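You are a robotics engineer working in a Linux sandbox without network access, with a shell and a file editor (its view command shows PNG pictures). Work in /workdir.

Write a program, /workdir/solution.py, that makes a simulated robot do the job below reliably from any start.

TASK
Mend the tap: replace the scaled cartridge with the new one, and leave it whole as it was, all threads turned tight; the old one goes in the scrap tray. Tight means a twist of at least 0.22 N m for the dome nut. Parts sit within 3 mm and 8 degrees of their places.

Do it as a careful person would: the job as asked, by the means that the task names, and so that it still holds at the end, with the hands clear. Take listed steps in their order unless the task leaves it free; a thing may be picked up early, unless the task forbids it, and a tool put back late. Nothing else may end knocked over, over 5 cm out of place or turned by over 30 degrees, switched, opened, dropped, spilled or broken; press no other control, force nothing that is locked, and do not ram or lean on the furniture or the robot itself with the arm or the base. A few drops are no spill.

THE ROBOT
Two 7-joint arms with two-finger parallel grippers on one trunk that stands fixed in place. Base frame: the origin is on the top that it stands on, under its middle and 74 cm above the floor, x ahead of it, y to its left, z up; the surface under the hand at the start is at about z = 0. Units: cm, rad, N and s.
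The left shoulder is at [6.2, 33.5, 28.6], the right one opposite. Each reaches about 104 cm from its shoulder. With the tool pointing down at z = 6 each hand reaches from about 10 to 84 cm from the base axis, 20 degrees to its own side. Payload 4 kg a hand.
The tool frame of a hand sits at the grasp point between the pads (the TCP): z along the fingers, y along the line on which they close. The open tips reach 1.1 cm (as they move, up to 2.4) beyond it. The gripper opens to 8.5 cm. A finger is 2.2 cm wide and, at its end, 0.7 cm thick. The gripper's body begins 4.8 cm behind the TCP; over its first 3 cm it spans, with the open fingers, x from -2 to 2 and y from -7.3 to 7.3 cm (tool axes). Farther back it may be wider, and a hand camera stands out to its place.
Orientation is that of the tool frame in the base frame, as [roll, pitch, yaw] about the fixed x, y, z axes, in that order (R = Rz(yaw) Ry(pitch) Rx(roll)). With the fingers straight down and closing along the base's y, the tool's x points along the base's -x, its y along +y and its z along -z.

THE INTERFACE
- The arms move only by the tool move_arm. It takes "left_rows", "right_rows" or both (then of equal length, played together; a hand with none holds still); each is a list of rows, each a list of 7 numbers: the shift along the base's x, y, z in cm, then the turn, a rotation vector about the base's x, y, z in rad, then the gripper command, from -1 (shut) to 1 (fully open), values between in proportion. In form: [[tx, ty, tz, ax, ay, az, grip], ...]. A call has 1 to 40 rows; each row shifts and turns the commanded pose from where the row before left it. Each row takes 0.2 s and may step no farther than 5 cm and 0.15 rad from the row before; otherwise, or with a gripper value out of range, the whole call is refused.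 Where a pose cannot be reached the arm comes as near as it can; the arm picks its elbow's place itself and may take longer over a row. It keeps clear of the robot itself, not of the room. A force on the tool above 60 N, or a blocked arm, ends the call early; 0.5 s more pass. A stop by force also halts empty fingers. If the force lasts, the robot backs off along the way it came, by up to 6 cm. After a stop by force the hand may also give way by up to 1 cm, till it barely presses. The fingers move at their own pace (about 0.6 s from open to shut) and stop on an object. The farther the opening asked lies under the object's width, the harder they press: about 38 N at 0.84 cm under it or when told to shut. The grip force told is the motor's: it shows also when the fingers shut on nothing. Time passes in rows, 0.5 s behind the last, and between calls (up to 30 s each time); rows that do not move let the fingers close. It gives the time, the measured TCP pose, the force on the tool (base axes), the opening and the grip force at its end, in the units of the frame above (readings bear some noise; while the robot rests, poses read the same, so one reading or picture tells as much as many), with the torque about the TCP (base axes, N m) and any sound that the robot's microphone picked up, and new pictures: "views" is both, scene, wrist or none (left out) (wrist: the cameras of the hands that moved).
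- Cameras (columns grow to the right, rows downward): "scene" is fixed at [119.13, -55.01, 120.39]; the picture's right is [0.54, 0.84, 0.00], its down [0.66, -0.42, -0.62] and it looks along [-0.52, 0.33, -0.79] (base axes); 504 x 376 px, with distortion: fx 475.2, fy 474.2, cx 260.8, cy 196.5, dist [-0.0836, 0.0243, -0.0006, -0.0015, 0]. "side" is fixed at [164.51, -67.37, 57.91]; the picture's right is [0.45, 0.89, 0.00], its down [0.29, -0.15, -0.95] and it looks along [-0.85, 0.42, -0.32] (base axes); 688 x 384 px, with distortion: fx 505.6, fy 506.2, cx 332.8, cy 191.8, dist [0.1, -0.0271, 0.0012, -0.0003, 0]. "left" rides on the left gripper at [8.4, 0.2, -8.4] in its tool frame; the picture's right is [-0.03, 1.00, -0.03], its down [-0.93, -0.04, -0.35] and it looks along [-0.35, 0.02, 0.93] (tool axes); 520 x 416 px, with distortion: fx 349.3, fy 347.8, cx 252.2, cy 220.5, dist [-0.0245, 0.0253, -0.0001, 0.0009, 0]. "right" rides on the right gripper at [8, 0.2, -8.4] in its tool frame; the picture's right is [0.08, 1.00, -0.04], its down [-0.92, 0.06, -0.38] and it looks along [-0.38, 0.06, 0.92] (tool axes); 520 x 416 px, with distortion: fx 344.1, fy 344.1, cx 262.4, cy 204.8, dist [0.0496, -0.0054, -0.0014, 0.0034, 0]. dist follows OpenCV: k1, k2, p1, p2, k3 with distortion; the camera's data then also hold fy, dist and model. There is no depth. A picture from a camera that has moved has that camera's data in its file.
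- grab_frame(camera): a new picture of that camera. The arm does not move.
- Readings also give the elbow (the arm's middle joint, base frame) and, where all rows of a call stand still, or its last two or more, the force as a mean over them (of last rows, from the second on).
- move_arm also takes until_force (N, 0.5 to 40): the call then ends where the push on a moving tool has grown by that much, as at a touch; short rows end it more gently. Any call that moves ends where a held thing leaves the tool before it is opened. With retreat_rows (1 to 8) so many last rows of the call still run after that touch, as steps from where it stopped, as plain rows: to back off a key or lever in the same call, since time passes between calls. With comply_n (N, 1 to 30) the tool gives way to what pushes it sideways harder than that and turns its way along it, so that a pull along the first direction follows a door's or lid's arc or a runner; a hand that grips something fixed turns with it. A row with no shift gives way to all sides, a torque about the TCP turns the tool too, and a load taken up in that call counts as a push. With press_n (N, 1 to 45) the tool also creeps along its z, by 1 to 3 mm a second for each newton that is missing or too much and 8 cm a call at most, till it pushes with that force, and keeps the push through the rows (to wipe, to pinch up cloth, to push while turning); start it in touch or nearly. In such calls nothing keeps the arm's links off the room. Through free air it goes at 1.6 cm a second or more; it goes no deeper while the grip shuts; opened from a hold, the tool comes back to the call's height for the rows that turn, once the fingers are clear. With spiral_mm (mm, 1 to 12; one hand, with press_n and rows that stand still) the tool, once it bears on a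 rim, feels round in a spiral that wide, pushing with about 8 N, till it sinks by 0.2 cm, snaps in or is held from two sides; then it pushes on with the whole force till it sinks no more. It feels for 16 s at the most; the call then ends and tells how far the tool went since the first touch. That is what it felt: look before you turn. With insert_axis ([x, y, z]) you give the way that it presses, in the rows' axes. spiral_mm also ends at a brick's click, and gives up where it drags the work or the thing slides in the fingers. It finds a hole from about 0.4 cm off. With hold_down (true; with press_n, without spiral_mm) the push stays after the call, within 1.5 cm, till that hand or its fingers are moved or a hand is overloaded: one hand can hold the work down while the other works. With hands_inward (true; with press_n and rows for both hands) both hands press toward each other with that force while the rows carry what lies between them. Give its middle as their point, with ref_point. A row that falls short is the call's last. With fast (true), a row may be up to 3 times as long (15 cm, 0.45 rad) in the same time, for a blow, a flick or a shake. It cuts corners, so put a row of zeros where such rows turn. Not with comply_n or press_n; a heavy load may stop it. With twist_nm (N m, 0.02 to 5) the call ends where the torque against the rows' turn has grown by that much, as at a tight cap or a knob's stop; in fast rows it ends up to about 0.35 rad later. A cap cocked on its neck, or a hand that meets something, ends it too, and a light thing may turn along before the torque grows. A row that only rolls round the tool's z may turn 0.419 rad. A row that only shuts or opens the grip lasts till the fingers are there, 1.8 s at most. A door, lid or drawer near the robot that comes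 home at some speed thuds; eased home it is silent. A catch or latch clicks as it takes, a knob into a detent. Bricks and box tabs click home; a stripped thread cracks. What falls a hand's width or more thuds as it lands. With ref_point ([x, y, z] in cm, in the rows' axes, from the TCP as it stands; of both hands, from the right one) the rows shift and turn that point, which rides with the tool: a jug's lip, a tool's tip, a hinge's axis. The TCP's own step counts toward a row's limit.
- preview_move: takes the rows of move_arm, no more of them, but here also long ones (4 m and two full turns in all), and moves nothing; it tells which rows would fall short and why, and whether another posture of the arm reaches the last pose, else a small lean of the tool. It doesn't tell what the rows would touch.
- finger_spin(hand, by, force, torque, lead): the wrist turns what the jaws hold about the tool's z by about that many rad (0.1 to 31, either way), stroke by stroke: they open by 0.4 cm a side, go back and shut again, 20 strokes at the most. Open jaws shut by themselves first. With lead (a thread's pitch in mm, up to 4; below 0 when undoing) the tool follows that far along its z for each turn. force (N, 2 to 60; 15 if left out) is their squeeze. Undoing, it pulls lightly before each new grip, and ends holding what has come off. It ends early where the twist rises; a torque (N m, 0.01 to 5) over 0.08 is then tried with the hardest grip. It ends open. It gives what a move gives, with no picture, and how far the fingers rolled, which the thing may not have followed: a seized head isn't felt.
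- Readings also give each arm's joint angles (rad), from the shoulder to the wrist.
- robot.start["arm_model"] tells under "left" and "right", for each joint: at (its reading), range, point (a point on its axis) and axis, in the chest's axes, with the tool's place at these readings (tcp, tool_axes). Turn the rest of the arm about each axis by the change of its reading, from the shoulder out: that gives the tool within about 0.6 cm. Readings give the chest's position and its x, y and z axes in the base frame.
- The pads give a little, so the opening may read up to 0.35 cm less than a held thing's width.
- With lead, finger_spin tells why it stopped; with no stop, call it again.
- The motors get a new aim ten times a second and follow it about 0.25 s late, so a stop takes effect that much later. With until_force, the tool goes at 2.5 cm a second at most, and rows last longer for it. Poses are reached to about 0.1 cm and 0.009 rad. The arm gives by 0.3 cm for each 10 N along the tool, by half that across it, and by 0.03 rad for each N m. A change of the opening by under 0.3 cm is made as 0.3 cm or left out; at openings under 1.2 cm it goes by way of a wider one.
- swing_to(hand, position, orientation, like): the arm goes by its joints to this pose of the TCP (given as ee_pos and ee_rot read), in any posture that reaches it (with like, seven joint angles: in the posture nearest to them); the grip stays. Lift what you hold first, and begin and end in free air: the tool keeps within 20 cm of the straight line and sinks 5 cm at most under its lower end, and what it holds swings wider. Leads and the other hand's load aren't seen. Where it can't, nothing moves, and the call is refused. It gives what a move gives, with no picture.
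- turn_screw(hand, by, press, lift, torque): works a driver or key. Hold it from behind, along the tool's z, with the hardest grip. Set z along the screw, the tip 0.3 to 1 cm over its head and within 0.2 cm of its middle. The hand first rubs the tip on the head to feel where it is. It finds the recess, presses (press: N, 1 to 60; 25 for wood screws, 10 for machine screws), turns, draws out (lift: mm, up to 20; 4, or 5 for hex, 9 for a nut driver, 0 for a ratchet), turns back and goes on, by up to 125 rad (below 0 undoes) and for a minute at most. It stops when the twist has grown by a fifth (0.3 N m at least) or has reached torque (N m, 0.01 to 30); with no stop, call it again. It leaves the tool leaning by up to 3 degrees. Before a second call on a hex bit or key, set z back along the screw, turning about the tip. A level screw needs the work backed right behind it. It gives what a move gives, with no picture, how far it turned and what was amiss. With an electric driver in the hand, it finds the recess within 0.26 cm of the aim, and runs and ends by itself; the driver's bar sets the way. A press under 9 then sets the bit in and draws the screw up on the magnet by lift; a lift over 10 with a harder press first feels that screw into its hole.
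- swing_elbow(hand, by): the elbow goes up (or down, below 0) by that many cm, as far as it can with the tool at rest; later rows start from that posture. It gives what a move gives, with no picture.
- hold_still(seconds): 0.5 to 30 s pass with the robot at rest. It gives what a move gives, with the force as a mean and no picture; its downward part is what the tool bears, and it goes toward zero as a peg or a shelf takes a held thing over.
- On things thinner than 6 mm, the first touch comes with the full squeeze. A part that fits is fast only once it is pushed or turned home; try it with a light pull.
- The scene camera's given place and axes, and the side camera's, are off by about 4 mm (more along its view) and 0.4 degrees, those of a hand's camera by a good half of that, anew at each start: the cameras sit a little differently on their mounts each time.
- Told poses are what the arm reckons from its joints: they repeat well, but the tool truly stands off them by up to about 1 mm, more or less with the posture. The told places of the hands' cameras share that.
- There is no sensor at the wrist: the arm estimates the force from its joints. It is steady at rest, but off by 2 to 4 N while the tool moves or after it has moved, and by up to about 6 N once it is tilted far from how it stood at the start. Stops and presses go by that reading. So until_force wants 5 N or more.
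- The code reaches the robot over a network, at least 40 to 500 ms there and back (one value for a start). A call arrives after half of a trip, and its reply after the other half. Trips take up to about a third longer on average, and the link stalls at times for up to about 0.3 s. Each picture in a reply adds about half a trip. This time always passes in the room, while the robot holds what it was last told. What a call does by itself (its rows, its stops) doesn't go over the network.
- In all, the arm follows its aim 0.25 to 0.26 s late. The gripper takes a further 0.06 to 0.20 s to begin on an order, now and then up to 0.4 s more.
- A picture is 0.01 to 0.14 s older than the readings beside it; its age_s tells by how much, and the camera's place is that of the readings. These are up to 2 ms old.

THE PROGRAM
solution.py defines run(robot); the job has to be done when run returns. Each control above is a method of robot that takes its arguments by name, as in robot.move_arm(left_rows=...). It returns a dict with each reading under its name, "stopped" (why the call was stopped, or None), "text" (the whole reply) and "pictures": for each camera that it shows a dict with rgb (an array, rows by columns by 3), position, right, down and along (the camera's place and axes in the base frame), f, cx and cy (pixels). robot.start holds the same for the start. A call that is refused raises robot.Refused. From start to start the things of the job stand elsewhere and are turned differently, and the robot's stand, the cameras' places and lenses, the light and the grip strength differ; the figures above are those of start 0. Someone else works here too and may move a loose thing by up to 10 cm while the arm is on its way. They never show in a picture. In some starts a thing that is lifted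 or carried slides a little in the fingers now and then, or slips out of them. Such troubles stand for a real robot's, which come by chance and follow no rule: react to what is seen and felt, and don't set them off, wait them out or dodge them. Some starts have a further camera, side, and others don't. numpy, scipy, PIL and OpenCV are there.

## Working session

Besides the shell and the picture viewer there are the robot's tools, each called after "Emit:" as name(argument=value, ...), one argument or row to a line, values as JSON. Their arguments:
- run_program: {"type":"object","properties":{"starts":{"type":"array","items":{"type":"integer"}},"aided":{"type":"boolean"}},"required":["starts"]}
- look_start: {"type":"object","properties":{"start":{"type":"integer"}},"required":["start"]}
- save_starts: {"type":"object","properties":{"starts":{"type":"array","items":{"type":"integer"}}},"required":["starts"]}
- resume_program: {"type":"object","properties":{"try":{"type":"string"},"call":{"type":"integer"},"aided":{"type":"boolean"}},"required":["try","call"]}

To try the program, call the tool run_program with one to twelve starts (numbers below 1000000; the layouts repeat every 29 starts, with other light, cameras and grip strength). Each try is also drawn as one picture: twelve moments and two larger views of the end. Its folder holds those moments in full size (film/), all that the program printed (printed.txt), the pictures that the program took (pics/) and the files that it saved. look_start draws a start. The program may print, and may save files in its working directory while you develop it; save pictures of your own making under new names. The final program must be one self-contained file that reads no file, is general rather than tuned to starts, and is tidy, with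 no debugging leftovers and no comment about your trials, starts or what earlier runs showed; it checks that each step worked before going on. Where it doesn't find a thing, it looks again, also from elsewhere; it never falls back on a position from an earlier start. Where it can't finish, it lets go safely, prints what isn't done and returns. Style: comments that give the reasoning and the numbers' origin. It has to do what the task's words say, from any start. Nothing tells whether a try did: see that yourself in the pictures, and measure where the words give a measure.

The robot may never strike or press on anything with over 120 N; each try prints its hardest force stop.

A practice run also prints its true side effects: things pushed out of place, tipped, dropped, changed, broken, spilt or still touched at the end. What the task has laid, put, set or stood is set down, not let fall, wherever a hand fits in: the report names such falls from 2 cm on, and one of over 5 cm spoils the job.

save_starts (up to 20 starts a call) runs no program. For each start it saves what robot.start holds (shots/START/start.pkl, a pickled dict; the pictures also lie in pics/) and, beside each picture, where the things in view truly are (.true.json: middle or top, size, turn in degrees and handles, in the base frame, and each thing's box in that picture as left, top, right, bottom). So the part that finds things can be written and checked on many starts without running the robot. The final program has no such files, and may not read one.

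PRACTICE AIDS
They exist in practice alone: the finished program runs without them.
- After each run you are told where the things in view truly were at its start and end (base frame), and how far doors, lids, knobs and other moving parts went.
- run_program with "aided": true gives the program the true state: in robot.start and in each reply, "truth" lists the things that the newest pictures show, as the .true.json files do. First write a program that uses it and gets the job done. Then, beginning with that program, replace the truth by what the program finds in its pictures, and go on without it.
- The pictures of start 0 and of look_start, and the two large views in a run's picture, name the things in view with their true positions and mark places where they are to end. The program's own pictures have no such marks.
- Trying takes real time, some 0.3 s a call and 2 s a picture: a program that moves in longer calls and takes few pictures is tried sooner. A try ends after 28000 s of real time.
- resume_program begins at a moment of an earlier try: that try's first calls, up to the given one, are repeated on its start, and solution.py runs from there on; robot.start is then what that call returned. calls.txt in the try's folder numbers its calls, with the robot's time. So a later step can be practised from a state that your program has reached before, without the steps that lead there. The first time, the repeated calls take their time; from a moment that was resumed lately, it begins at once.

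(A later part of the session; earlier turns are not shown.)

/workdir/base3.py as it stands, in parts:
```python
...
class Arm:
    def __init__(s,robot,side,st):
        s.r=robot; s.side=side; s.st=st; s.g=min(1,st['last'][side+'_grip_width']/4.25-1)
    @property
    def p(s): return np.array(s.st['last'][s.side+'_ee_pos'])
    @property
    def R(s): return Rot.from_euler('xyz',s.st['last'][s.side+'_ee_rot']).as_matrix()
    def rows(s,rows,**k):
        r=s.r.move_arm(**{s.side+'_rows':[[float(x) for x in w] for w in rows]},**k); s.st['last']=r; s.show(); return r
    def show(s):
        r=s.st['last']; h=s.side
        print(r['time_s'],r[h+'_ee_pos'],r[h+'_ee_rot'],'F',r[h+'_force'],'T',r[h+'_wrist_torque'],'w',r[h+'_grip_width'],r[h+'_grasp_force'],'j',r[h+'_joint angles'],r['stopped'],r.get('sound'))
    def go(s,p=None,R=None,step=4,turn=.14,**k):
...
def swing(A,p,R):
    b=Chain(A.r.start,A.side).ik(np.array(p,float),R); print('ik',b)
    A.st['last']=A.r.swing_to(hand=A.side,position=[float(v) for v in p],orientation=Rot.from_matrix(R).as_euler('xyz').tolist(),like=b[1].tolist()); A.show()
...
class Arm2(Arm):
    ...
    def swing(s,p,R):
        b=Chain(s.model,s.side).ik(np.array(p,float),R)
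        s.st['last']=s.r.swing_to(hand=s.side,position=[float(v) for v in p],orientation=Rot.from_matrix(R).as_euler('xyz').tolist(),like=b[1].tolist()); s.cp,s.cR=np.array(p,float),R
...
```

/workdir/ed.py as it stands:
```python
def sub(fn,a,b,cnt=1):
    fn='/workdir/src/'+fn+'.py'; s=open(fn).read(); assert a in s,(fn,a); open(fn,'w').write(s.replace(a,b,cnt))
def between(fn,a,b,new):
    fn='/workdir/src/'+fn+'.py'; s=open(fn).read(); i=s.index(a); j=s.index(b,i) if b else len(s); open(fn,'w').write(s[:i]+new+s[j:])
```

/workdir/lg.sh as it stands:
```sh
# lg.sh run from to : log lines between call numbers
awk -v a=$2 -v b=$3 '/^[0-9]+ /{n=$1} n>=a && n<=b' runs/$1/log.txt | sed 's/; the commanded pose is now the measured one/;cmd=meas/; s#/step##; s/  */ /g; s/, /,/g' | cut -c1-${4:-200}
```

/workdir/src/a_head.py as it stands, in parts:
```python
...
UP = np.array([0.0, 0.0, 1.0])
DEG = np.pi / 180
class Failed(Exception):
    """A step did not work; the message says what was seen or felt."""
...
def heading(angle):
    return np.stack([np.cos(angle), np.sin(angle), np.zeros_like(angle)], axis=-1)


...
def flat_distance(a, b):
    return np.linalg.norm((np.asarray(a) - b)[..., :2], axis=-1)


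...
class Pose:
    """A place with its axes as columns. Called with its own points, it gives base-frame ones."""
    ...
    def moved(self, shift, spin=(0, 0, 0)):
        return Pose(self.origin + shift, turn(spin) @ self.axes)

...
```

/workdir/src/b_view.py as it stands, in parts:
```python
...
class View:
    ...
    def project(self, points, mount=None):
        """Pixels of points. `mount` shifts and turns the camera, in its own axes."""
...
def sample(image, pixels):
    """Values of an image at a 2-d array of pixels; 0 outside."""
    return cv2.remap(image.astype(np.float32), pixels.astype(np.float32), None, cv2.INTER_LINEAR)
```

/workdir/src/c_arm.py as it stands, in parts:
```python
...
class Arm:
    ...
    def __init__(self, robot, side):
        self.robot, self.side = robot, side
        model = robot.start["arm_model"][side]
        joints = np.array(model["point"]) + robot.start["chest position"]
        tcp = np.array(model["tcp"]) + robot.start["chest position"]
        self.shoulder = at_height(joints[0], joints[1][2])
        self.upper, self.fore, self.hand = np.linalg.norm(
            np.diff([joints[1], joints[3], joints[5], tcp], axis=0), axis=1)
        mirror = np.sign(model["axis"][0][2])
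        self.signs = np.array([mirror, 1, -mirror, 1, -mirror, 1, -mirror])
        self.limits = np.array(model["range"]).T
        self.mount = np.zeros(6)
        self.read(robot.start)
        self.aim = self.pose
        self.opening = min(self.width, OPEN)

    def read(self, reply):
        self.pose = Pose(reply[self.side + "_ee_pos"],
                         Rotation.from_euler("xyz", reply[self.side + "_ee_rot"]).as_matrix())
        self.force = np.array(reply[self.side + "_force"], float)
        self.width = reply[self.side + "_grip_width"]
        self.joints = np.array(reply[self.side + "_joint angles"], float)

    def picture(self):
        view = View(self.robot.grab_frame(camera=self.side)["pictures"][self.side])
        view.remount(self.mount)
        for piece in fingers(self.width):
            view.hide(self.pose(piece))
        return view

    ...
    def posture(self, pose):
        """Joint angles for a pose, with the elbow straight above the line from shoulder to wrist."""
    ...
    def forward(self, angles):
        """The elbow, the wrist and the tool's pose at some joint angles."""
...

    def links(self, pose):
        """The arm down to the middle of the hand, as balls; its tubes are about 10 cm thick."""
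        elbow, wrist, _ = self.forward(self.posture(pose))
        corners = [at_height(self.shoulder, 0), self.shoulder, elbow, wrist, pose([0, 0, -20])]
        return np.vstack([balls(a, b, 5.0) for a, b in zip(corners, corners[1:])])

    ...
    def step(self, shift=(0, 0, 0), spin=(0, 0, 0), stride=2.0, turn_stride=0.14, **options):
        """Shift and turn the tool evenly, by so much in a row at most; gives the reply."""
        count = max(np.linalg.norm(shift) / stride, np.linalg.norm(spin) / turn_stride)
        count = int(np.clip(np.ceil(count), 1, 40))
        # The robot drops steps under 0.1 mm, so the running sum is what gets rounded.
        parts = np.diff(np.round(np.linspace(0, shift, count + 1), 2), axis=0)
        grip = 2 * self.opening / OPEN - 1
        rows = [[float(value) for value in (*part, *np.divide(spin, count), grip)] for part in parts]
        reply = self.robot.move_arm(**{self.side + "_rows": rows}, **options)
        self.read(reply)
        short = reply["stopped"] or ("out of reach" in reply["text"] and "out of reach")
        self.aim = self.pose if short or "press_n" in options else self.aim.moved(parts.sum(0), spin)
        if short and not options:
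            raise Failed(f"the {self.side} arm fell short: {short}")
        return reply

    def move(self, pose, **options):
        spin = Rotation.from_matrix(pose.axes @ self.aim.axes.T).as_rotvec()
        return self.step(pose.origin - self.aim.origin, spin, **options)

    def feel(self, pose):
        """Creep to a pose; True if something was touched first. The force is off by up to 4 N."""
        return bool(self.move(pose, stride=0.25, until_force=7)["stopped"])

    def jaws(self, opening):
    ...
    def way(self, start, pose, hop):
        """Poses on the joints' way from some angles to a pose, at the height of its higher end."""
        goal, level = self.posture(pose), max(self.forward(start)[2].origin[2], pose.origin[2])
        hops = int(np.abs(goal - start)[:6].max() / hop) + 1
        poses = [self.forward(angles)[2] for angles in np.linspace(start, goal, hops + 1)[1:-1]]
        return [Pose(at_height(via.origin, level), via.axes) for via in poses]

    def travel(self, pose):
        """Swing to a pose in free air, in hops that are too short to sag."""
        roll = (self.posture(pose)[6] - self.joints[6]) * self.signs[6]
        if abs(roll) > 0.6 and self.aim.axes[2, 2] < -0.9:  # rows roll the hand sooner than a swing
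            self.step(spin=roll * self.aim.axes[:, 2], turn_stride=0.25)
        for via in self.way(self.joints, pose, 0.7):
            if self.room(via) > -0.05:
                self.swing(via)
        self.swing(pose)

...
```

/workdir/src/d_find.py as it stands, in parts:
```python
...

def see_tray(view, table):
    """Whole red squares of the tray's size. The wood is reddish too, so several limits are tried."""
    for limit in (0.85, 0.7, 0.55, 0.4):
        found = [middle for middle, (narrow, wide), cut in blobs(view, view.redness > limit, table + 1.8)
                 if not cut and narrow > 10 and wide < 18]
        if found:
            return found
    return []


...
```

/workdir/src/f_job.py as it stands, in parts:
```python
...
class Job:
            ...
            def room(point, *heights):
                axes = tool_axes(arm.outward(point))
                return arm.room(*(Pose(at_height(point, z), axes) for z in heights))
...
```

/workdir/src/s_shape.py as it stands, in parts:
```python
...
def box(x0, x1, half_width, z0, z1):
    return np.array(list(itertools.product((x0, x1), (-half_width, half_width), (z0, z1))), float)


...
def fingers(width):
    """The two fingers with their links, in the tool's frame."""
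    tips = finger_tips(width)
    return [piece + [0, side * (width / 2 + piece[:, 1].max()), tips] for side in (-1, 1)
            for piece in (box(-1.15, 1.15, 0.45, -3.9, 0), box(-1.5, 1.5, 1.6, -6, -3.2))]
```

```bash
cd /workdir && sh lg.sh 021_start3 25 135 215
```

```text
25 PIC 008_measure_tap 
26 58.8 measure_tap/travel l [40.1,26.03,23.59] roll -3.6 F [0.6,0.3,-0.8] T -0.04 w 8.53 
27 61.4 measure_tap/travel/swing l [46.49,19.56,25.01] roll -11.7 F [-1.2,1.3,-0.1] T -0.09 w 8.53 [0.3,0.3,-0.0,1.6,0.0,1.2,-0.1] 
28 PIC 009_measure_tap 
29 63.5 measure_tap/travel/swing l [48.5,29.45,24.99] roll -11.7 F [0.7,-0.7,0.4] T -0.15 w 8.53 [0.1,0.3,0.0,1.6,-0.0,1.2,0.1] 
30 PIC 010_measure_tap 
31 66.6 measure_tap/travel l [48.5,29.37,25.01] roll 106.6 F [-0.1,0.2,-1.3] T -0.08 w 8.53 
32 69.9 measure_tap/travel/swing l [43.62,28.85,25.49] roll 105.3 F [0.1,0.5,-0.5] T -0.17 w 8.53 [0.1,0.1,0.0,1.9,-0.1,1.0,-1.9] 
33 72.0 measure_tap/travel/swing l [40.11,26.01,23.65] roll 97.0 F [0.4,1.0,-1.2] T -0.02 w 8.53 [0.1,-0.0,-0.0,2.2,-0.0,0.6,-1.9] 
34 PIC 011_measure_tap 
35 75.0 measure_tap/travel/swing l [47.52,24.46,24.99] roll 98.4 F [0.5,-0.2,-0.8] T -0.25 w 8.53 [0.2,0.3,0.0,1.7,-0.0,1.2,-1.9] 
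36 PIC 012_measure_tap 
## measure [np.float64(0.27),np.float64(0.43)] [49.51,24.69,-0.62] -177.47 101.62 [0.16,0.05,0.16] [0.04,-0.11,-0.01]
37 78.0 over_tap/travel l [47.52,24.5,24.95] roll 2.3 F [-0.1,0.2,-0.5] T -0.22 w 8.53 
38 81.2 over_tap/travel/swing l [48.26,24.14,24.55] roll 1.7 F [-0.5,0.3,-0.9] T -0.24 w 8.53 [0.2,0.4,-0.0,1.6,-0.0,1.2,-0.2] 
39 82.7 over_tap/travel/swing l [49.5,24.68,19.67] roll 2.5 F [-0.6,0.0,0.5] T 0.01 w 8.53 [0.2,0.4,0.0,1.7,-0.0,1.0,-0.2] 
40 PIC 013_remove_lever-pull-over_tap-check_tap 
## tap 0.48 [49.51,24.67,-0.62] -177.58 moved [0.01,-0.02,0.0]
41 84.9 gauge/jaws l [49.5,24.65,19.7] roll 2.5 F [-0.5,0.0,0.4] T 0.02 w 0.0 
42 86.1 gauge/move l [49.49,24.68,18.59] roll 2.5 F [-0.4,-0.2,0.4] T -0.02 w 0.0 
43 88.4 feel/move l [49.53,24.65,17.33] roll 2.5 F [-0.8,0.6,0.6] T -0.2 w 0.0 {'until_force': 7} 
## gauge lever 17.33 0.21
44 89.6 rise/move l [49.47,24.67,19.71] roll 2.5 F [-0.5,0.0,-1.0] T -0.36 w 0.0 
## hold 110 0 0.4 [6.56,9.95,10.39,8.57]
45 91.5 hold_tap/jaws r [22.02,-60.72,40.03] roll -60.0 F [0.5,0.4,-0.4] T 0.03 w 0.0 
46 93.8 hold_tap/travel r [22.0,-60.71,40.05] roll -143.1 F [-0.5,1.1,1.1] T -0.05 w 0.0 
47 97.0 hold_tap/travel/swing r [55.54,-35.36,40.04] roll -102.9 F [-0.7,1.2,-1.1] T -0.03 w 0.0 [-0.3,0.4,0.0,1.1,-0.4,1.6,-1.5] 
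48 100.3 hold_tap/travel/swing r [54.64,12.2,32.95] roll -67.9 F [-1.4,1.0,-3.5] T -0.41 w 0.0 [0.4,0.8,-0.0,0.9,-0.9,1.5,-1.4] 
49 103.7 hold_tap/move r [54.66,12.3,15.78] roll -67.9 F [-1.4,1.1,-2.6] T -0.46 w 0.0 
50 104.7 pull/hold_tap/swing r [54.68,12.28,15.78] roll -67.9 F [-1.5,1.0,-2.7] T -0.47 w 0.0 [0.4,1.0,-0.0,1.1,-1.0,1.2,-1.1] 
51 108.2 hold_tap/move r [51.64,19.53,5.5] roll -67.9 F [-1.8,-0.4,-2.1] T -0.55 w 0.0 
52 110.4 feel/move r [51.66,19.49,4.7] roll -67.9 F [-2.4,-0.9,-1.0] T -0.55 w 0.0 {'until_force': 7} 
## touch [0.02,-0.02,0.13]
53 111.8 pull/hold_tap r [51.67,19.52,4.68] roll -67.6 F [-3.2,-2.1,5.8] T -0.5 w 0.0 
54 113.2 pull/hold_tap r [51.68,19.5,4.67] roll -67.5 F [-5.9,-5.9,13.9] T -0.51 w 0.0 
55 114.5 pull/hold_tap r [51.67,19.48,4.66] roll -66.8 F [-3.8,-4.2,20.1] T -0.46 w 0.0 
56 115.7 pull/hold_tap r [51.67,19.47,4.65] roll -66.6 F [-5.1,-4.6,26.2] T -0.52 w 0.0 
57 116.9 pull/hold_tap r [51.66,19.45,4.65] roll -66.2 F [-3.7,-3.1,28.9] T -0.51 w 0.0 
58 117.8 pull/hold_tap r [51.67,19.46,4.63] roll -65.8 F [-1.4,-0.2,29.0] T -0.54 w 0.0 
59 118.8 pull/hold_tap r [51.68,19.45,4.63] roll -66.0 F [-3.6,-3.0,32.5] T -0.58 w 0.0 
60 119.8 pull/hold_tap r [51.66,19.45,4.63] roll -65.6 F [-0.8,0.8,30.8] T -0.57 w 0.0 
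61 121.4 pull/jaws l [49.45,24.65,19.79] roll 2.5 F [0.0,0.4,-0.2] T -0.44 w 5.31 
62 PIC 014_remove_lever-pull-check_tap 
## tap 0.42 [49.55,24.68,-0.62] -177.59 moved [0.03,0.01,0.0]
63 122.8 take/jaws l [49.45,24.65,19.78] roll 2.5 F [0.0,0.4,-0.3] T -0.45 w 5.31 
64 124.1 take/move l [49.51,24.71,17.67] roll 2.5 F [-0.7,0.1,0.0] T -0.05 w 5.31 
65 127.1 feel/move l [49.51,24.74,14.99] roll 2.5 F [0.0,-0.1,-1.3] T 0.05 w 5.31 {'until_force': 7} 
66 129.0 take/jaws l [49.52,24.73,15.03] roll 2.5 F [-0.1,-0.7,0.8] T -0.03 w 3.72 
67 133.9 pull/pull_off l [49.5,24.67,19.03] roll 2.6 F [-0.3,-0.2,-0.7] T -0.26 w 3.72 ['heard: pop']
68 134.8 rise/move l [49.41,24.65,19.74] roll 2.6 F [-0.8,-0.2,-2.5] T -0.22 w 3.72 
69 PIC 015_remove_lever-pull-pull_off-check_tap tap lever [46.6,24.4,18.5] y-174.0 t2 | scaled cartridge [49.4,24.7,10.8] y-177.0 t0
## load lever 0.43 [0.02,0.0,2.65] [-0.06,0.04,0.08] [-0.04,4.77,-2.55]
## tap 0.44 [49.53,24.68,-0.62] -177.66 moved [-0.02,0.0,0.0]
70 137.7 let_tap_go/move r [51.62,19.47,5.35] roll -65.7 F [-1.6,0.4,-2.6] T -0.56 w 0.0 
71 139.9 let_tap_go/move r [54.6,11.91,16.35] roll -65.1 F [-1.7,0.4,-2.7] T -0.42 w 0.0 
72 143.2 let_tap_go/move r [54.57,11.89,32.89] roll -65.2 F [-0.5,0.3,-2.3] T -0.36 w 0.0 
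73 146.2 let_tap_go/travel/swing r [55.21,-35.8,39.91] roll -57.3 F [-0.1,1.0,-0.8] T -0.04 w 0.0 [-0.3,0.4,0.0,1.1,-0.5,1.6,-0.7] 
74 149.2 let_tap_go/travel/swing r [21.93,-60.77,39.98] roll -60.2 F [1.2,1.0,-0.8] T -0.02 w 0.0 [-0.9,0.0,0.1,1.6,-0.0,1.6,0.0] 
## parking lever [64.5,34.69,2.02] 5.77 [9.789999961853027]
75 151.9 set_down/travel/swing l [64.47,34.73,19.68] roll 1.9 F [-0.1,0.0,-2.0] T -0.19 w 3.72 [-0.0,0.7,0.0,1.1,-0.0,1.3,0.0] 
76 PIC 016_remove_lever-set_down tap lever [61.6,34.5,18.4] y-175.0 t2
## load lever 0.45 [0.02,0.0,2.65] [-0.08,0.07,0.02] [-0.12,4.71,-2.62]
77 155.4 set_down/move l [64.5,34.67,3.18] roll 1.5 F [-0.1,0.3,0.3] T 0.13 w 3.72 
78 157.9 feel/move l [64.52,34.66,1.86] roll 1.5 F [-1.1,0.3,0.2] T -0.07 w 3.72 {'until_force': 7} 
## setdown [0.02,-0.03,-0.16]
79 159.3 release/jaws l [64.52,34.66,1.85] roll 1.5 F [-0.5,0.2,-0.3] T -0.04 w 5.35 
80 162.5 rise/move l [64.51,34.71,19.74] roll 1.5 F [-1.0,0.4,-1.0] T -0.2 w 5.35 
81 164.6 over_tap/travel l [64.5,34.72,19.62] roll -82.7 F [0.5,2.0,-0.5] T -0.11 w 5.35 
82 167.0 over_tap/travel/swing l [49.47,24.65,19.74] roll -95.7 F [-0.4,0.9,-0.5] T -0.21 w 5.35 [0.2,0.4,-0.0,1.7,0.0,1.0,1.5] 
83 PIC 017_remove_nut-over_tap-check_tap tap lever [61.7,34.4,0.6] y-175.0 t0
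## tap 0.34 [49.5,24.74,-0.62] -177.31 moved [-0.03,0.06,0.0]
84 168.8 gauge/jaws l [49.5,24.67,19.69] roll -95.7 F [-0.7,0.5,0.0] T -0.22 w 2.75 
85 170.6 gauge/move l [49.5,24.71,15.58] roll -95.7 F [0.6,0.8,-0.6] T 0.02 w 2.75 
86 173.0 feel/move l [49.55,24.72,14.37] roll -95.7 F [-1.4,0.7,0.9] T -0.02 w 2.75 {'until_force': 7} 
## gauge dome nut 14.37 0.26
87 174.0 remove_nut l [49.5,24.73,15.32] roll -95.7 F [-0.7,-1.0,-0.8] T -0.35 w 2.75 
88 175.4 take/jaws l [49.5,24.75,15.35] roll -95.7 F [-0.1,0.3,-0.3] T -0.18 w 6.55 
89 176.3 take/move l [49.48,24.8,14.54] roll -95.6 F [0.4,0.0,-1.6] T 0.05 w 6.55 
90 179.7 feel/move l [49.47,24.75,11.47] roll -95.7 F [-0.7,-0.2,-0.4] T -0.05 w 6.55 {'until_force': 7} 
91 181.6 take/jaws l [49.57,24.76,11.53] roll -95.7 F [2.2,0.3,1.4] T -0.13 w 5.04 
92 183.2 remove_nut l [49.55,24.76,11.53] roll -95.7 F [-1.8,0.6,21.7] T -0.12 w 5.04 
93 188.3 remove_nut l [49.54,24.7,11.58] roll 74.0 F [-2.4,-1.3,22.1] T -0.24 w 5.04 
## undo 1 0.05
94 189.3 remove_nut/move l [49.53,24.71,11.58] roll 74.0 F [1.5,0.1,-0.4] T -0.17 w 5.04 
95 190.5 regrip_nut/jaws l [49.45,24.74,11.55] roll 74.5 F [0.0,-0.2,-0.1] T -0.12 w 5.92 
96 191.4 regrip_nut/move l [49.48,24.73,11.54] roll 74.5 F [0.0,-0.3,-0.1] T -0.12 w 5.92 
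97 194.6 remove_nut/regrip_nut l [49.43,24.79,11.62] roll -95.9 F [-1.1,-0.8,-0.7] T -0.1 w 5.92 
98 196.4 regrip_nut/jaws l [49.53,24.78,11.62] roll -95.6 F [2.1,-0.5,-0.9] T -0.11 w 5.04 
99 201.6 remove_nut l [49.49,24.8,11.75] roll 74.5 F [2.4,1.7,-8.1] T -0.14 w 5.04 
## undo 2 0.13
100 202.6 remove_nut/move l [49.5,24.8,11.74] roll 74.3 F [-0.6,0.7,-1.2] T -0.12 w 5.04 
101 203.8 regrip_nut/jaws l [49.45,24.84,11.75] roll 74.2 F [0.1,0.2,-1.3] T -0.17 w 6.01 
102 204.7 regrip_nut/move l [49.44,24.69,11.6] roll 74.2 F [-0.2,-0.4,-0.7] T -0.09 w 6.01 
103 207.9 remove_nut/regrip_nut l [49.47,24.78,11.71] roll -95.9 F [0.7,0.3,-0.6] T -0.27 w 6.01 
104 209.8 regrip_nut/jaws l [49.49,24.76,11.7] roll -95.7 F [2.3,-1.0,0.1] T -0.25 w 5.04 
105 215.0 remove_nut l [49.51,24.98,11.8] roll 74.5 F [2.6,1.9,-6.6] T -0.16 w 5.04 
## undo 3 0.1
106 216.0 remove_nut/move l [49.5,24.98,11.8] roll 74.3 F [1.2,-3.2,-0.9] T -0.11 w 5.04 
107 217.2 regrip_nut/jaws l [49.46,25.03,11.79] roll 74.4 F [0.4,-0.4,-0.4] T -0.2 w 6.01 
108 218.1 regrip_nut/move l [49.42,24.69,11.65] roll 74.4 F [-0.5,0.4,-0.2] T -0.21 w 6.01 
109 221.3 remove_nut/regrip_nut l [49.53,24.82,11.79] roll -95.7 F [-1.2,-0.2,-0.4] T -0.22 w 6.01 
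110 223.4 regrip_nut/jaws l [49.5,24.77,11.76] roll -95.5 F [-0.7,-0.6,0.8] T -0.11 w 5.04 
111 228.6 remove_nut l [49.43,24.72,11.84] roll 74.4 F [2.3,-1.1,-8.7] T -0.2 w 5.04 
## undo 4 0.08
112 229.6 remove_nut/move l [49.45,24.75,11.83] roll 74.4 F [2.4,1.4,-0.4] T -0.23 w 5.04 
113 230.7 regrip_nut/jaws l [49.37,24.76,11.84] roll 74.4 F [0.6,0.2,-0.2] T -0.2 w 5.92 
114 231.7 regrip_nut/move l [49.38,24.76,11.83] roll 74.4 F [0.6,0.2,-0.1] T -0.19 w 5.92 
115 235.1 remove_nut/regrip_nut l [49.46,24.82,11.8] roll -95.9 F [-0.2,-0.3,-0.4] T -0.16 w 5.92 
116 236.9 regrip_nut/jaws l [49.43,24.79,11.79] roll -95.8 F [0.4,0.3,-0.2] T -0.2 w 5.0 
117 242.1 remove_nut l [49.32,24.7,11.86] roll 74.6 F [-1.3,-1.3,-5.5] T -0.14 w 5.0 
## undo 5 0.07
118 243.2 remove_nut/move l [49.31,24.7,11.85] roll 74.6 F [0.6,-2.3,0.2] T -0.12 w 5.0 
119 244.4 regrip_nut/jaws l [49.21,24.76,11.86] roll 74.6 F [0.0,-1.3,-1.4] T 0.0 w 6.01 
120 245.4 regrip_nut/move l [49.49,24.76,11.87] roll 74.6 F [0.2,0.6,-0.9] T -0.08 w 6.01 
121 248.9 remove_nut/regrip_nut l [49.49,24.73,11.89] roll -95.9 F [-0.9,1.0,0.2] T -0.17 w 6.01 
122 250.8 regrip_nut/jaws l [49.35,24.76,11.88] roll -95.5 F [-4.2,0.7,-0.2] T -0.17 w 5.08 
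123 256.0 remove_nut l [49.34,24.82,12.0] roll 74.8 F [-1.6,1.1,-6.2] T -0.31 w 5.08 
## undo 6 0.12
124 256.9 remove_nut/move l [49.32,24.85,11.97] roll 74.9 F [-2.2,2.1,-3.1] T -0.24 w 5.08 
125 258.3 regrip_nut/jaws l [49.34,24.83,11.98] roll 74.4 F [0.5,0.6,-0.6] T -0.18 w 5.92 
126 259.3 regrip_nut/move l [49.39,24.78,11.96] roll 74.4 F [0.9,-0.1,-0.1] T -0.17 w 5.92 
127 262.8 remove_nut/regrip_nut l [49.48,24.79,11.89] roll -95.7 F [-0.3,0.1,-0.2] T -0.12 w 5.92 
128 264.7 regrip_nut/jaws l [49.34,24.82,11.92] roll -95.6 F [-3.1,1.2,-0.3] T -0.1 w 4.96 
129 269.9 remove_nut l [49.45,24.76,12.33] roll 74.7 F [-1.1,1.1,-2.3] T -0.25 w 4.96 
## undo 7 0.41
130 271.5 feel/move l [49.45,24.73,13.31] roll 74.5 F [0.4,-0.3,-1.7] T -0.26 w 4.96 {'until_force': 7} 
131 273.8 remove_nut l [49.44,24.79,17.37] roll 74.6 F [-1.0,1.6,-2.5] T -0.24 w 4.96 
132 275.0 rise/move l [49.41,24.72,19.72] roll 74.6 F [-0.3,1.7,-1.9] T -0.25 w 4.96 
133 PIC 018_remove_nut-check_tap body [47.4,24.7,4.9] y-179.0 t0 | dome nut [49.4,24.7,18.9] y52.0 t0 | scaled cartridge [49.2,24.8,10.8] y-179.0 t0
## load dome nut 0.53 [0.02,0.0,2.55] [0.11,0.09,-0.32] [0.28,-0.46,0.23]
## tap 0.28 [49.42,24.78,-0.62] -178.76 moved [-0.07,0.04,0.0]
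## parking dome nut [44.4,7.29,1.93] 4.56 [12.050000190734863]
134 278.5 set_down/travel l [49.47,24.81,19.67] roll -50.2 F [-0.5,-0.9,-0.6] T -0.06 w 4.96 
135 283.9 set_down/travel/swing l [42.46,17.48,19.69] roll -55.4 F [-1.0,0.5,-0.5] T -0.17 w 4.96 [0.4,0.5,-0.0,1.6,0.1,1.3,0.5] 
```

```bash
cd /workdir && sh lg.sh 025_start2 14 60 250 | cut -c1-260; echo; cat runs/02[1-5]*/log.txt | grep -o "\['.*" | sed 's/[0-9.]\+/N/g' | sort | uniq -c | sort -rn | cut -c1-420 | head -30
```

```text
14 517.3 exp/jaws l [29.14,2.33,11.66] roll 31.4 F [0.8,0.2,-1.3] T -0.21 w 4.88 g 16 
15 518.1 exp l [29.14,2.33,11.66] roll 31.4 F [0.6,-0.6,-1.4] T -0.21 w 4.88 g 16 
16 518.9 exp/jaws l [29.14,2.33,11.66] roll 31.4 F [0.7,-0.3,-1.2] T -0.2 w 4.88 g 17 
17 519.7 exp l [29.14,2.33,11.66] roll 31.4 F [1.3,-0.5,-0.9] T -0.2 w 4.88 g 16 
18 524.3 exp l [29.13,2.34,11.57] roll -128.6 F [-2.9,-2.0,-1.6] T -0.08 w 4.88 g 17 [1.4,0.5,0.6,2.0,-0.4,0.8,1.7] 
19 525.3 exp/jaws l [29.18,2.38,11.67] roll -128.6 F [-1.1,0.2,-1.4] T -0.16 w 5.8 g 0 
20 528.2 exp l [29.16,2.4,11.61] roll 31.5 F [-0.4,1.0,-1.8] T -0.13 w 5.8 g 0 [1.8,1.0,1.5,2.0,-1.0,1.3,-0.4] 
21 529.9 exp/jaws l [29.17,2.32,11.67] roll 31.4 F [0.6,-1.8,-1.6] T -0.21 w 4.92 g 20 
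22 530.7 exp l [29.17,2.32,11.67] roll 31.4 F [0.9,-1.6,-1.5] T -0.22 w 4.92 g 20 
23 PIC 000_exp body [29.2,4.2,4.8] y88.0 t0 | new cartridge [29.1,2.5,10.5] y88.0 t0 | dome nut [29.1,2.4,10.2] y116.0 t0 | tap lever [25.7,-19.9,0.6] y110.0 t0 | scaled cartridge [21.4,34.6,3.0] y-126.0 t0 | scrap tray [21.4,34.8,-0.2] y69.0 tNone |
24 533.0 exp l [29.16,2.31,11.67] roll 25.7 F [-0.6,-1.1,-1.8] T 0.02 w 4.92 g 20 {'twist_nm': 0.3} 
25 PIC 001_exp dome nut [29.1,2.4,10.2] y110.0 t0
26 535.0 exp l [29.17,2.31,11.66] roll 19.4 F [0.5,-1.3,-0.7] T -0.1 w 4.92 g 20 {'twist_nm': 0.3} 
27 PIC 002_exp dome nut [29.1,2.4,10.2] y104.0 t0
28 536.9 exp l [29.17,2.31,11.66] roll 15.3 F [0.0,0.5,-0.9] T -0.23 w 4.92 g 19 {'twist_nm': 0.3} ['stopped in row 6 (left hand): the torque grew by the amount asked;cmd=meas']
29 PIC 003_exp dome nut [29.1,2.4,10.2] y100.0 t0
30 538.5 exp l [29.17,2.31,11.66] roll 13.4 F [-0.3,1.4,-0.3] T -0.02 w 4.88 g 20 {'twist_nm': 0.3} ['stopped in row 3 (left hand): the torque grew by the amount asked;cmd=meas']
31 PIC 004_exp dome nut [29.1,2.4,10.2] y98.0 t0
32 540.5 exp l [29.22,2.31,11.66] roll 8.1 F [2.7,2.3,-1.4] T 0.07 w 4.84 g 19 {'twist_nm': 0.3} 
33 PIC 005_exp dome nut [29.1,2.4,10.2] y96.0 t0
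34 541.9 exp l [29.17,2.3,11.66] roll 6.3 F [2.2,1.1,0.1] T -0.43 w 4.84 g 19 {'twist_nm': 0.3} ['stopped in row 3 (left hand): the torque grew by the amount asked;cmd=meas']
35 PIC 006_exp body [29.2,4.2,4.8] y87.0 t0 | dome nut [29.1,2.4,10.2] y95.0 t0
36 543.2 exp l [29.17,2.29,11.65] roll 5.9 F [1.3,1.5,-1.5] T -0.65 w 4.84 g 19 {'twist_nm': 0.3} ['stopped in row 3 (left hand): the torque grew by the amount asked;cmd=meas']
37 PIC 007_exp 
38 544.4 exp l [29.17,2.29,11.65] roll 5.6 F [-0.8,1.7,0.8] T 0.13 w 4.84 g 19 {'twist_nm': 0.3} ['stopped in row 3 (left hand): the torque grew by the amount asked;cmd=meas']
39 PIC 008_exp 
40 545.7 exp l [29.17,2.29,11.64] roll 5.0 F [0.5,1.8,-1.4] T -0.55 w 4.84 g 19 {'twist_nm': 0.3} ['stopped in row 3 (left hand): the torque grew by the amount asked;cmd=meas']
41 PIC 009_exp dome nut [29.1,2.4,10.2] y94.0 t0
42 546.9 exp l [29.17,2.29,11.64] roll 4.7 F [0.2,0.4,-1.6] T -0.62 w 4.84 g 19 {'twist_nm': 0.3} ['stopped in row 3 (left hand): the torque grew by the amount asked;cmd=meas']
43 PIC 010_exp 
44 548.2 exp l [29.17,2.3,11.63] roll 4.2 F [-0.3,-0.1,-1.6] T -0.63 w 4.84 g 19 {'twist_nm': 0.4} ['stopped in row 3 (left hand): the torque grew by the amount asked;cmd=meas']
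45 PIC 011_exp 
46 549.5 exp l [29.18,2.3,11.63] roll 3.8 F [0.1,1.3,-1.4] T -0.41 w 4.84 g 19 {'twist_nm': 0.5} ['stopped in row 3 (left hand): the torque grew by the amount asked;cmd=meas']
47 PIC 012_exp dome nut [29.1,2.4,10.2] y93.0 t0
48 551.0 exp l [29.19,2.3,11.63] roll 3.0 F [-0.2,2.4,-1.4] T -0.14 w 4.84 g 19 {'twist_nm': 0.6} ['stopped in row 3 (left hand): the torque grew by the amount asked;cmd=meas']
49 PIC 013_exp 
50 553.4 exp l [29.18,2.31,11.61] roll -1.8 F [-0.8,1.6,-1.3] T 0.31 w 4.84 g 19 {'twist_nm': 0.7} 
51 PIC 014_exp body [29.2,4.2,4.8] y85.0 t0 | new cartridge [29.1,2.5,10.5] y86.0 t0 | dome nut [29.1,2.4,10.2] y89.0 t0

     10 ['stopped in row N (left hand): the torque grew by the amount asked; the commanded pose is now the measured one']
      5 ['heard: pop']
      3 ['stopped in row N (right hand): the torque grew by the amount asked; the commanded pose is now the measured one']
      2 ['stops so far: N', 'stopped in row N (left hand): the arm was blocked; the commanded pose is now the measured one']
      2 ['left hand out of reach, approached as far as the arm can: row N']
      2 ['fingers rolled: N', 'strokes: N']
      1 ['the right tool went since the first touch: [N, -N, -N]']
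      1 ['the right tool went since the first touch: [-N, -N, -N]', 'stopped in row N (right hand): it sank and bears again, or is held from two sides; the commanded pose is now the measured one']
      1 ['the left tool went since the first touch: [N, N, -N]', 'stopped in row N (left hand): it sank and bears again, or is held from two sides; the commanded pose is now the measured one']
      1 ['stops so far: N']
      1 ['stopped in row N (left hand): the held thing left the tool; the commanded pose is now the measured one']
      1 ['right hand out of reach, approached as far as the arm can: row N']
      1 ['left hand out of reach, approached as far as the arm can: row N (row N: joint N, N at its end (N is at the shoulder); short by N cm and N rad)']
      1 ['heard: thud']
```

```bash
cd /workdir && cp -r src src_v1 && cat > /tmp/e1.py <<'EOF'
import sys; sys.path.insert(0,'/workdir')
from ed import *
sub('s_shape','for piece in (box(-1.15, 1.15, 0.45, -3.9, 0), box(-1.5, 1.5, 1.6, -6, -3.2))]',
'''for piece in (box(-1.15, 1.15, 0.45, -3.9, 0), box(-1.3, 1.3, 0.9, -3.9, -2),
                          box(-1.5, 1.5, 1.6, -6, -3.2))]''')
between('c_arm','    def read(self, reply):','    def picture(self):','''    def read(self, reply):
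        self.reply = reply
        self.pose = Pose(reply[self.side + "_ee_pos"],
                         Rotation.from_euler("xyz", reply[self.side + "_ee_rot"]).as_matrix())
        self.force = np.array(reply[self.side + "_force"], float)
        self.width = reply[self.side + "_grip_width"]
        self.joints = np.array(reply[self.side + "_joint angles"], float)

''')
sub('c_arm','''        self.aim = self.pose
        self.opening''','''        self.aim, self.tare = self.pose, self.force
        self.opening''')
sub('c_arm','''    def links(self, pose):''','''    def strength(self, pose):
        """The upward pull (N) that is left once the shoulder (36 N m) and the wrist (8.3 N m)
        bear the arm's own weight, taken as 20, 21 and 9 N at the elbow, the wrist and the tool."""
        elbow, wrist, _ = self.forward(self.posture(pose))
        reaches = flat_distance([elbow, wrist, pose.origin], self.shoulder)
        return min((3600 - reaches @ [20, 21, 9]) / reaches[2],
                   830 / max(flat_distance(wrist, pose.origin), 1) - 9)

    def links(self, pose):''')
sub('c_arm','''        self.aim = self.pose if short or "press_n" in options else self.aim.moved(parts.sum(0), spin)
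        if short and not options:
''','''        self.aim = self.pose if short or "press_n" in options else self.aim.moved(parts.sum(0), spin)
        if short and (not options or "left the tool" in short):
''')
sub('c_arm','''    def feel(self, pose):
        """Creep to a pose; True if something was touched first. The force is off by up to 4 N."""
        return bool(self.move(pose, stride=0.25, until_force=7)["stopped"])
''','''    def feel(self, pose, force=7, stride=0.25):
        """Creep to a pose; True if something was touched first. The force is off by up to 4 N."""
        self.tare = self.force
        return bool(self.move(pose, stride=stride, until_force=force)["stopped"])

    def bear(self, force):
        """Press straight down on what has just been felt; gives the sounds that were heard.
        The arm springs sideways as it is loaded, which would slide the tap. Moving along the
        unwanted force, by a little less than the arm gives (20 N a cm), takes that out."""
        sounds = []
        for _ in range(14):
            excess = self.force - self.tare - force * UP
            if np.abs(excess).max() < 3:
                break
            sounds.append(self.step(np.clip(excess / 23, -0.6, 0.6), stride=0.3).get("heard"))
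        if self.force[2] - self.tare[2] < force - 10:
            raise Failed(f"nothing bears the {self.side} hand's push")
        return str(sounds)
''')
between('c_arm','    def travel(self, pose):','    @property\n    def resting','''    def raise_elbow(self):
        """The elbow wanders sideways while the hand rolls, which uses up the joints' room."""
        if abs(self.joints[2]) > 0.4:
            self.read(self.robot.swing_elbow(hand=self.side, by=30))
            self.aim = self.pose

    def travel(self, pose):
        """Swing to a pose in free air, in hops that are too short to sag."""
        self.raise_elbow()
        roll = (self.posture(pose)[6] - self.joints[6]) * self.signs[6]
        if abs(roll) > 0.6 and self.aim.axes[2, 2] < -0.9:  # rows roll the hand sooner than a swing
            self.step(spin=roll * self.aim.axes[:, 2], turn_stride=0.25)
        for via in self.way(self.joints, pose, 0.5):
            if self.room(via) > -0.05:
                self.swing(via)
        self.swing(pose)

''')
sub('d_find','def see_tray(view, table):','''def key_direction(view, foot, scale):
    """The key is the one patch on the cartridge's shoulder that is not blue. Where the collar
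    hides it, the collar is that patch, which is right within 30 degrees."""
    angles = np.arange(0, 360, 2) * DEG
    rings = np.multiply.outer([1.3, 1.4, 1.5], heading(angles)) + 3.2 * UP
    blue = sample(view.blueness, view.project(foot + scale * rings)).mean(axis=0)
    return angles[sum(np.roll(blue, step) for step in range(-5, 6)).argmin()]


def see_tray(view, table):''')
EOF
python /tmp/e1.py; grep -n "heard" runs/021_start3/calls.txt | head -3; grep -n "heard" base3.py base2.py | head; cat t2.py | head -40
```

```text
exec(open('t1.py').read().split('for r in RUNS')[0])
ims=[]
for r in RUNS[3:-1]:
    f,P,k,L=run_data(r)
    for i,d in enumerate(L):
        if 'fetch' not in d['tag']: continue
        nm,sh,kind=ALL[0 if 'cartridge' in d['tag'] else 2 if 'nut' in d['tag'] else 3]; v=d['v']; T=d['TT']
        G=part_truth(T[nm],k,kind)
        if kind=='cart':
            F=wide(v,kind,sh,at_height(G.origin,f.pose.origin[2]),f.scale)[0]
            yaws=np.arange(0,360,3)*DEG; ring=F.pose.origin+f.scale*(np.array([1.3,1.5])[:,None,None]*heading(yaws)+3.2*UP)
            w=sample(-v.blueness,v.project(ring)).mean(0); w2=sample(v.redness,v.project(ring)).mean(0)
            sm=lambda w: sum(np.roll(w,i) for i in range(-3,4))/7
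            print(r,d['tag'][:3],[(round(wrap(yaws[sm(x).argmax()]-G.yaw)/DEG),round(float(sm(x).max()-np.median(x)),2)) for x in (w,w2)],round(wrap(bearing(v.position-G.origin)-G.yaw)/DEG))
            ims.append(draw(v,sh,F.pose,f.scale,3.5,3,250,pts=False))
        if r=='021_start0' and d['tag'][:3] in('026','031'):
            Q=tap_truth(T)[0]
            for pc,_ in WHOLE_TAP[:6]: v.hide(Q(pc*k))
            for pc,_ in sh: v.hide(G(pc*k*1.1))
            N=wide(v,kind,sh,at_height(G.origin,f.pose.origin[2]),f.scale)[0]
            ims.append(draw(v,sh,N.pose,f.scale,8,1,250))
grid(ims,5,'v/a.png')
```

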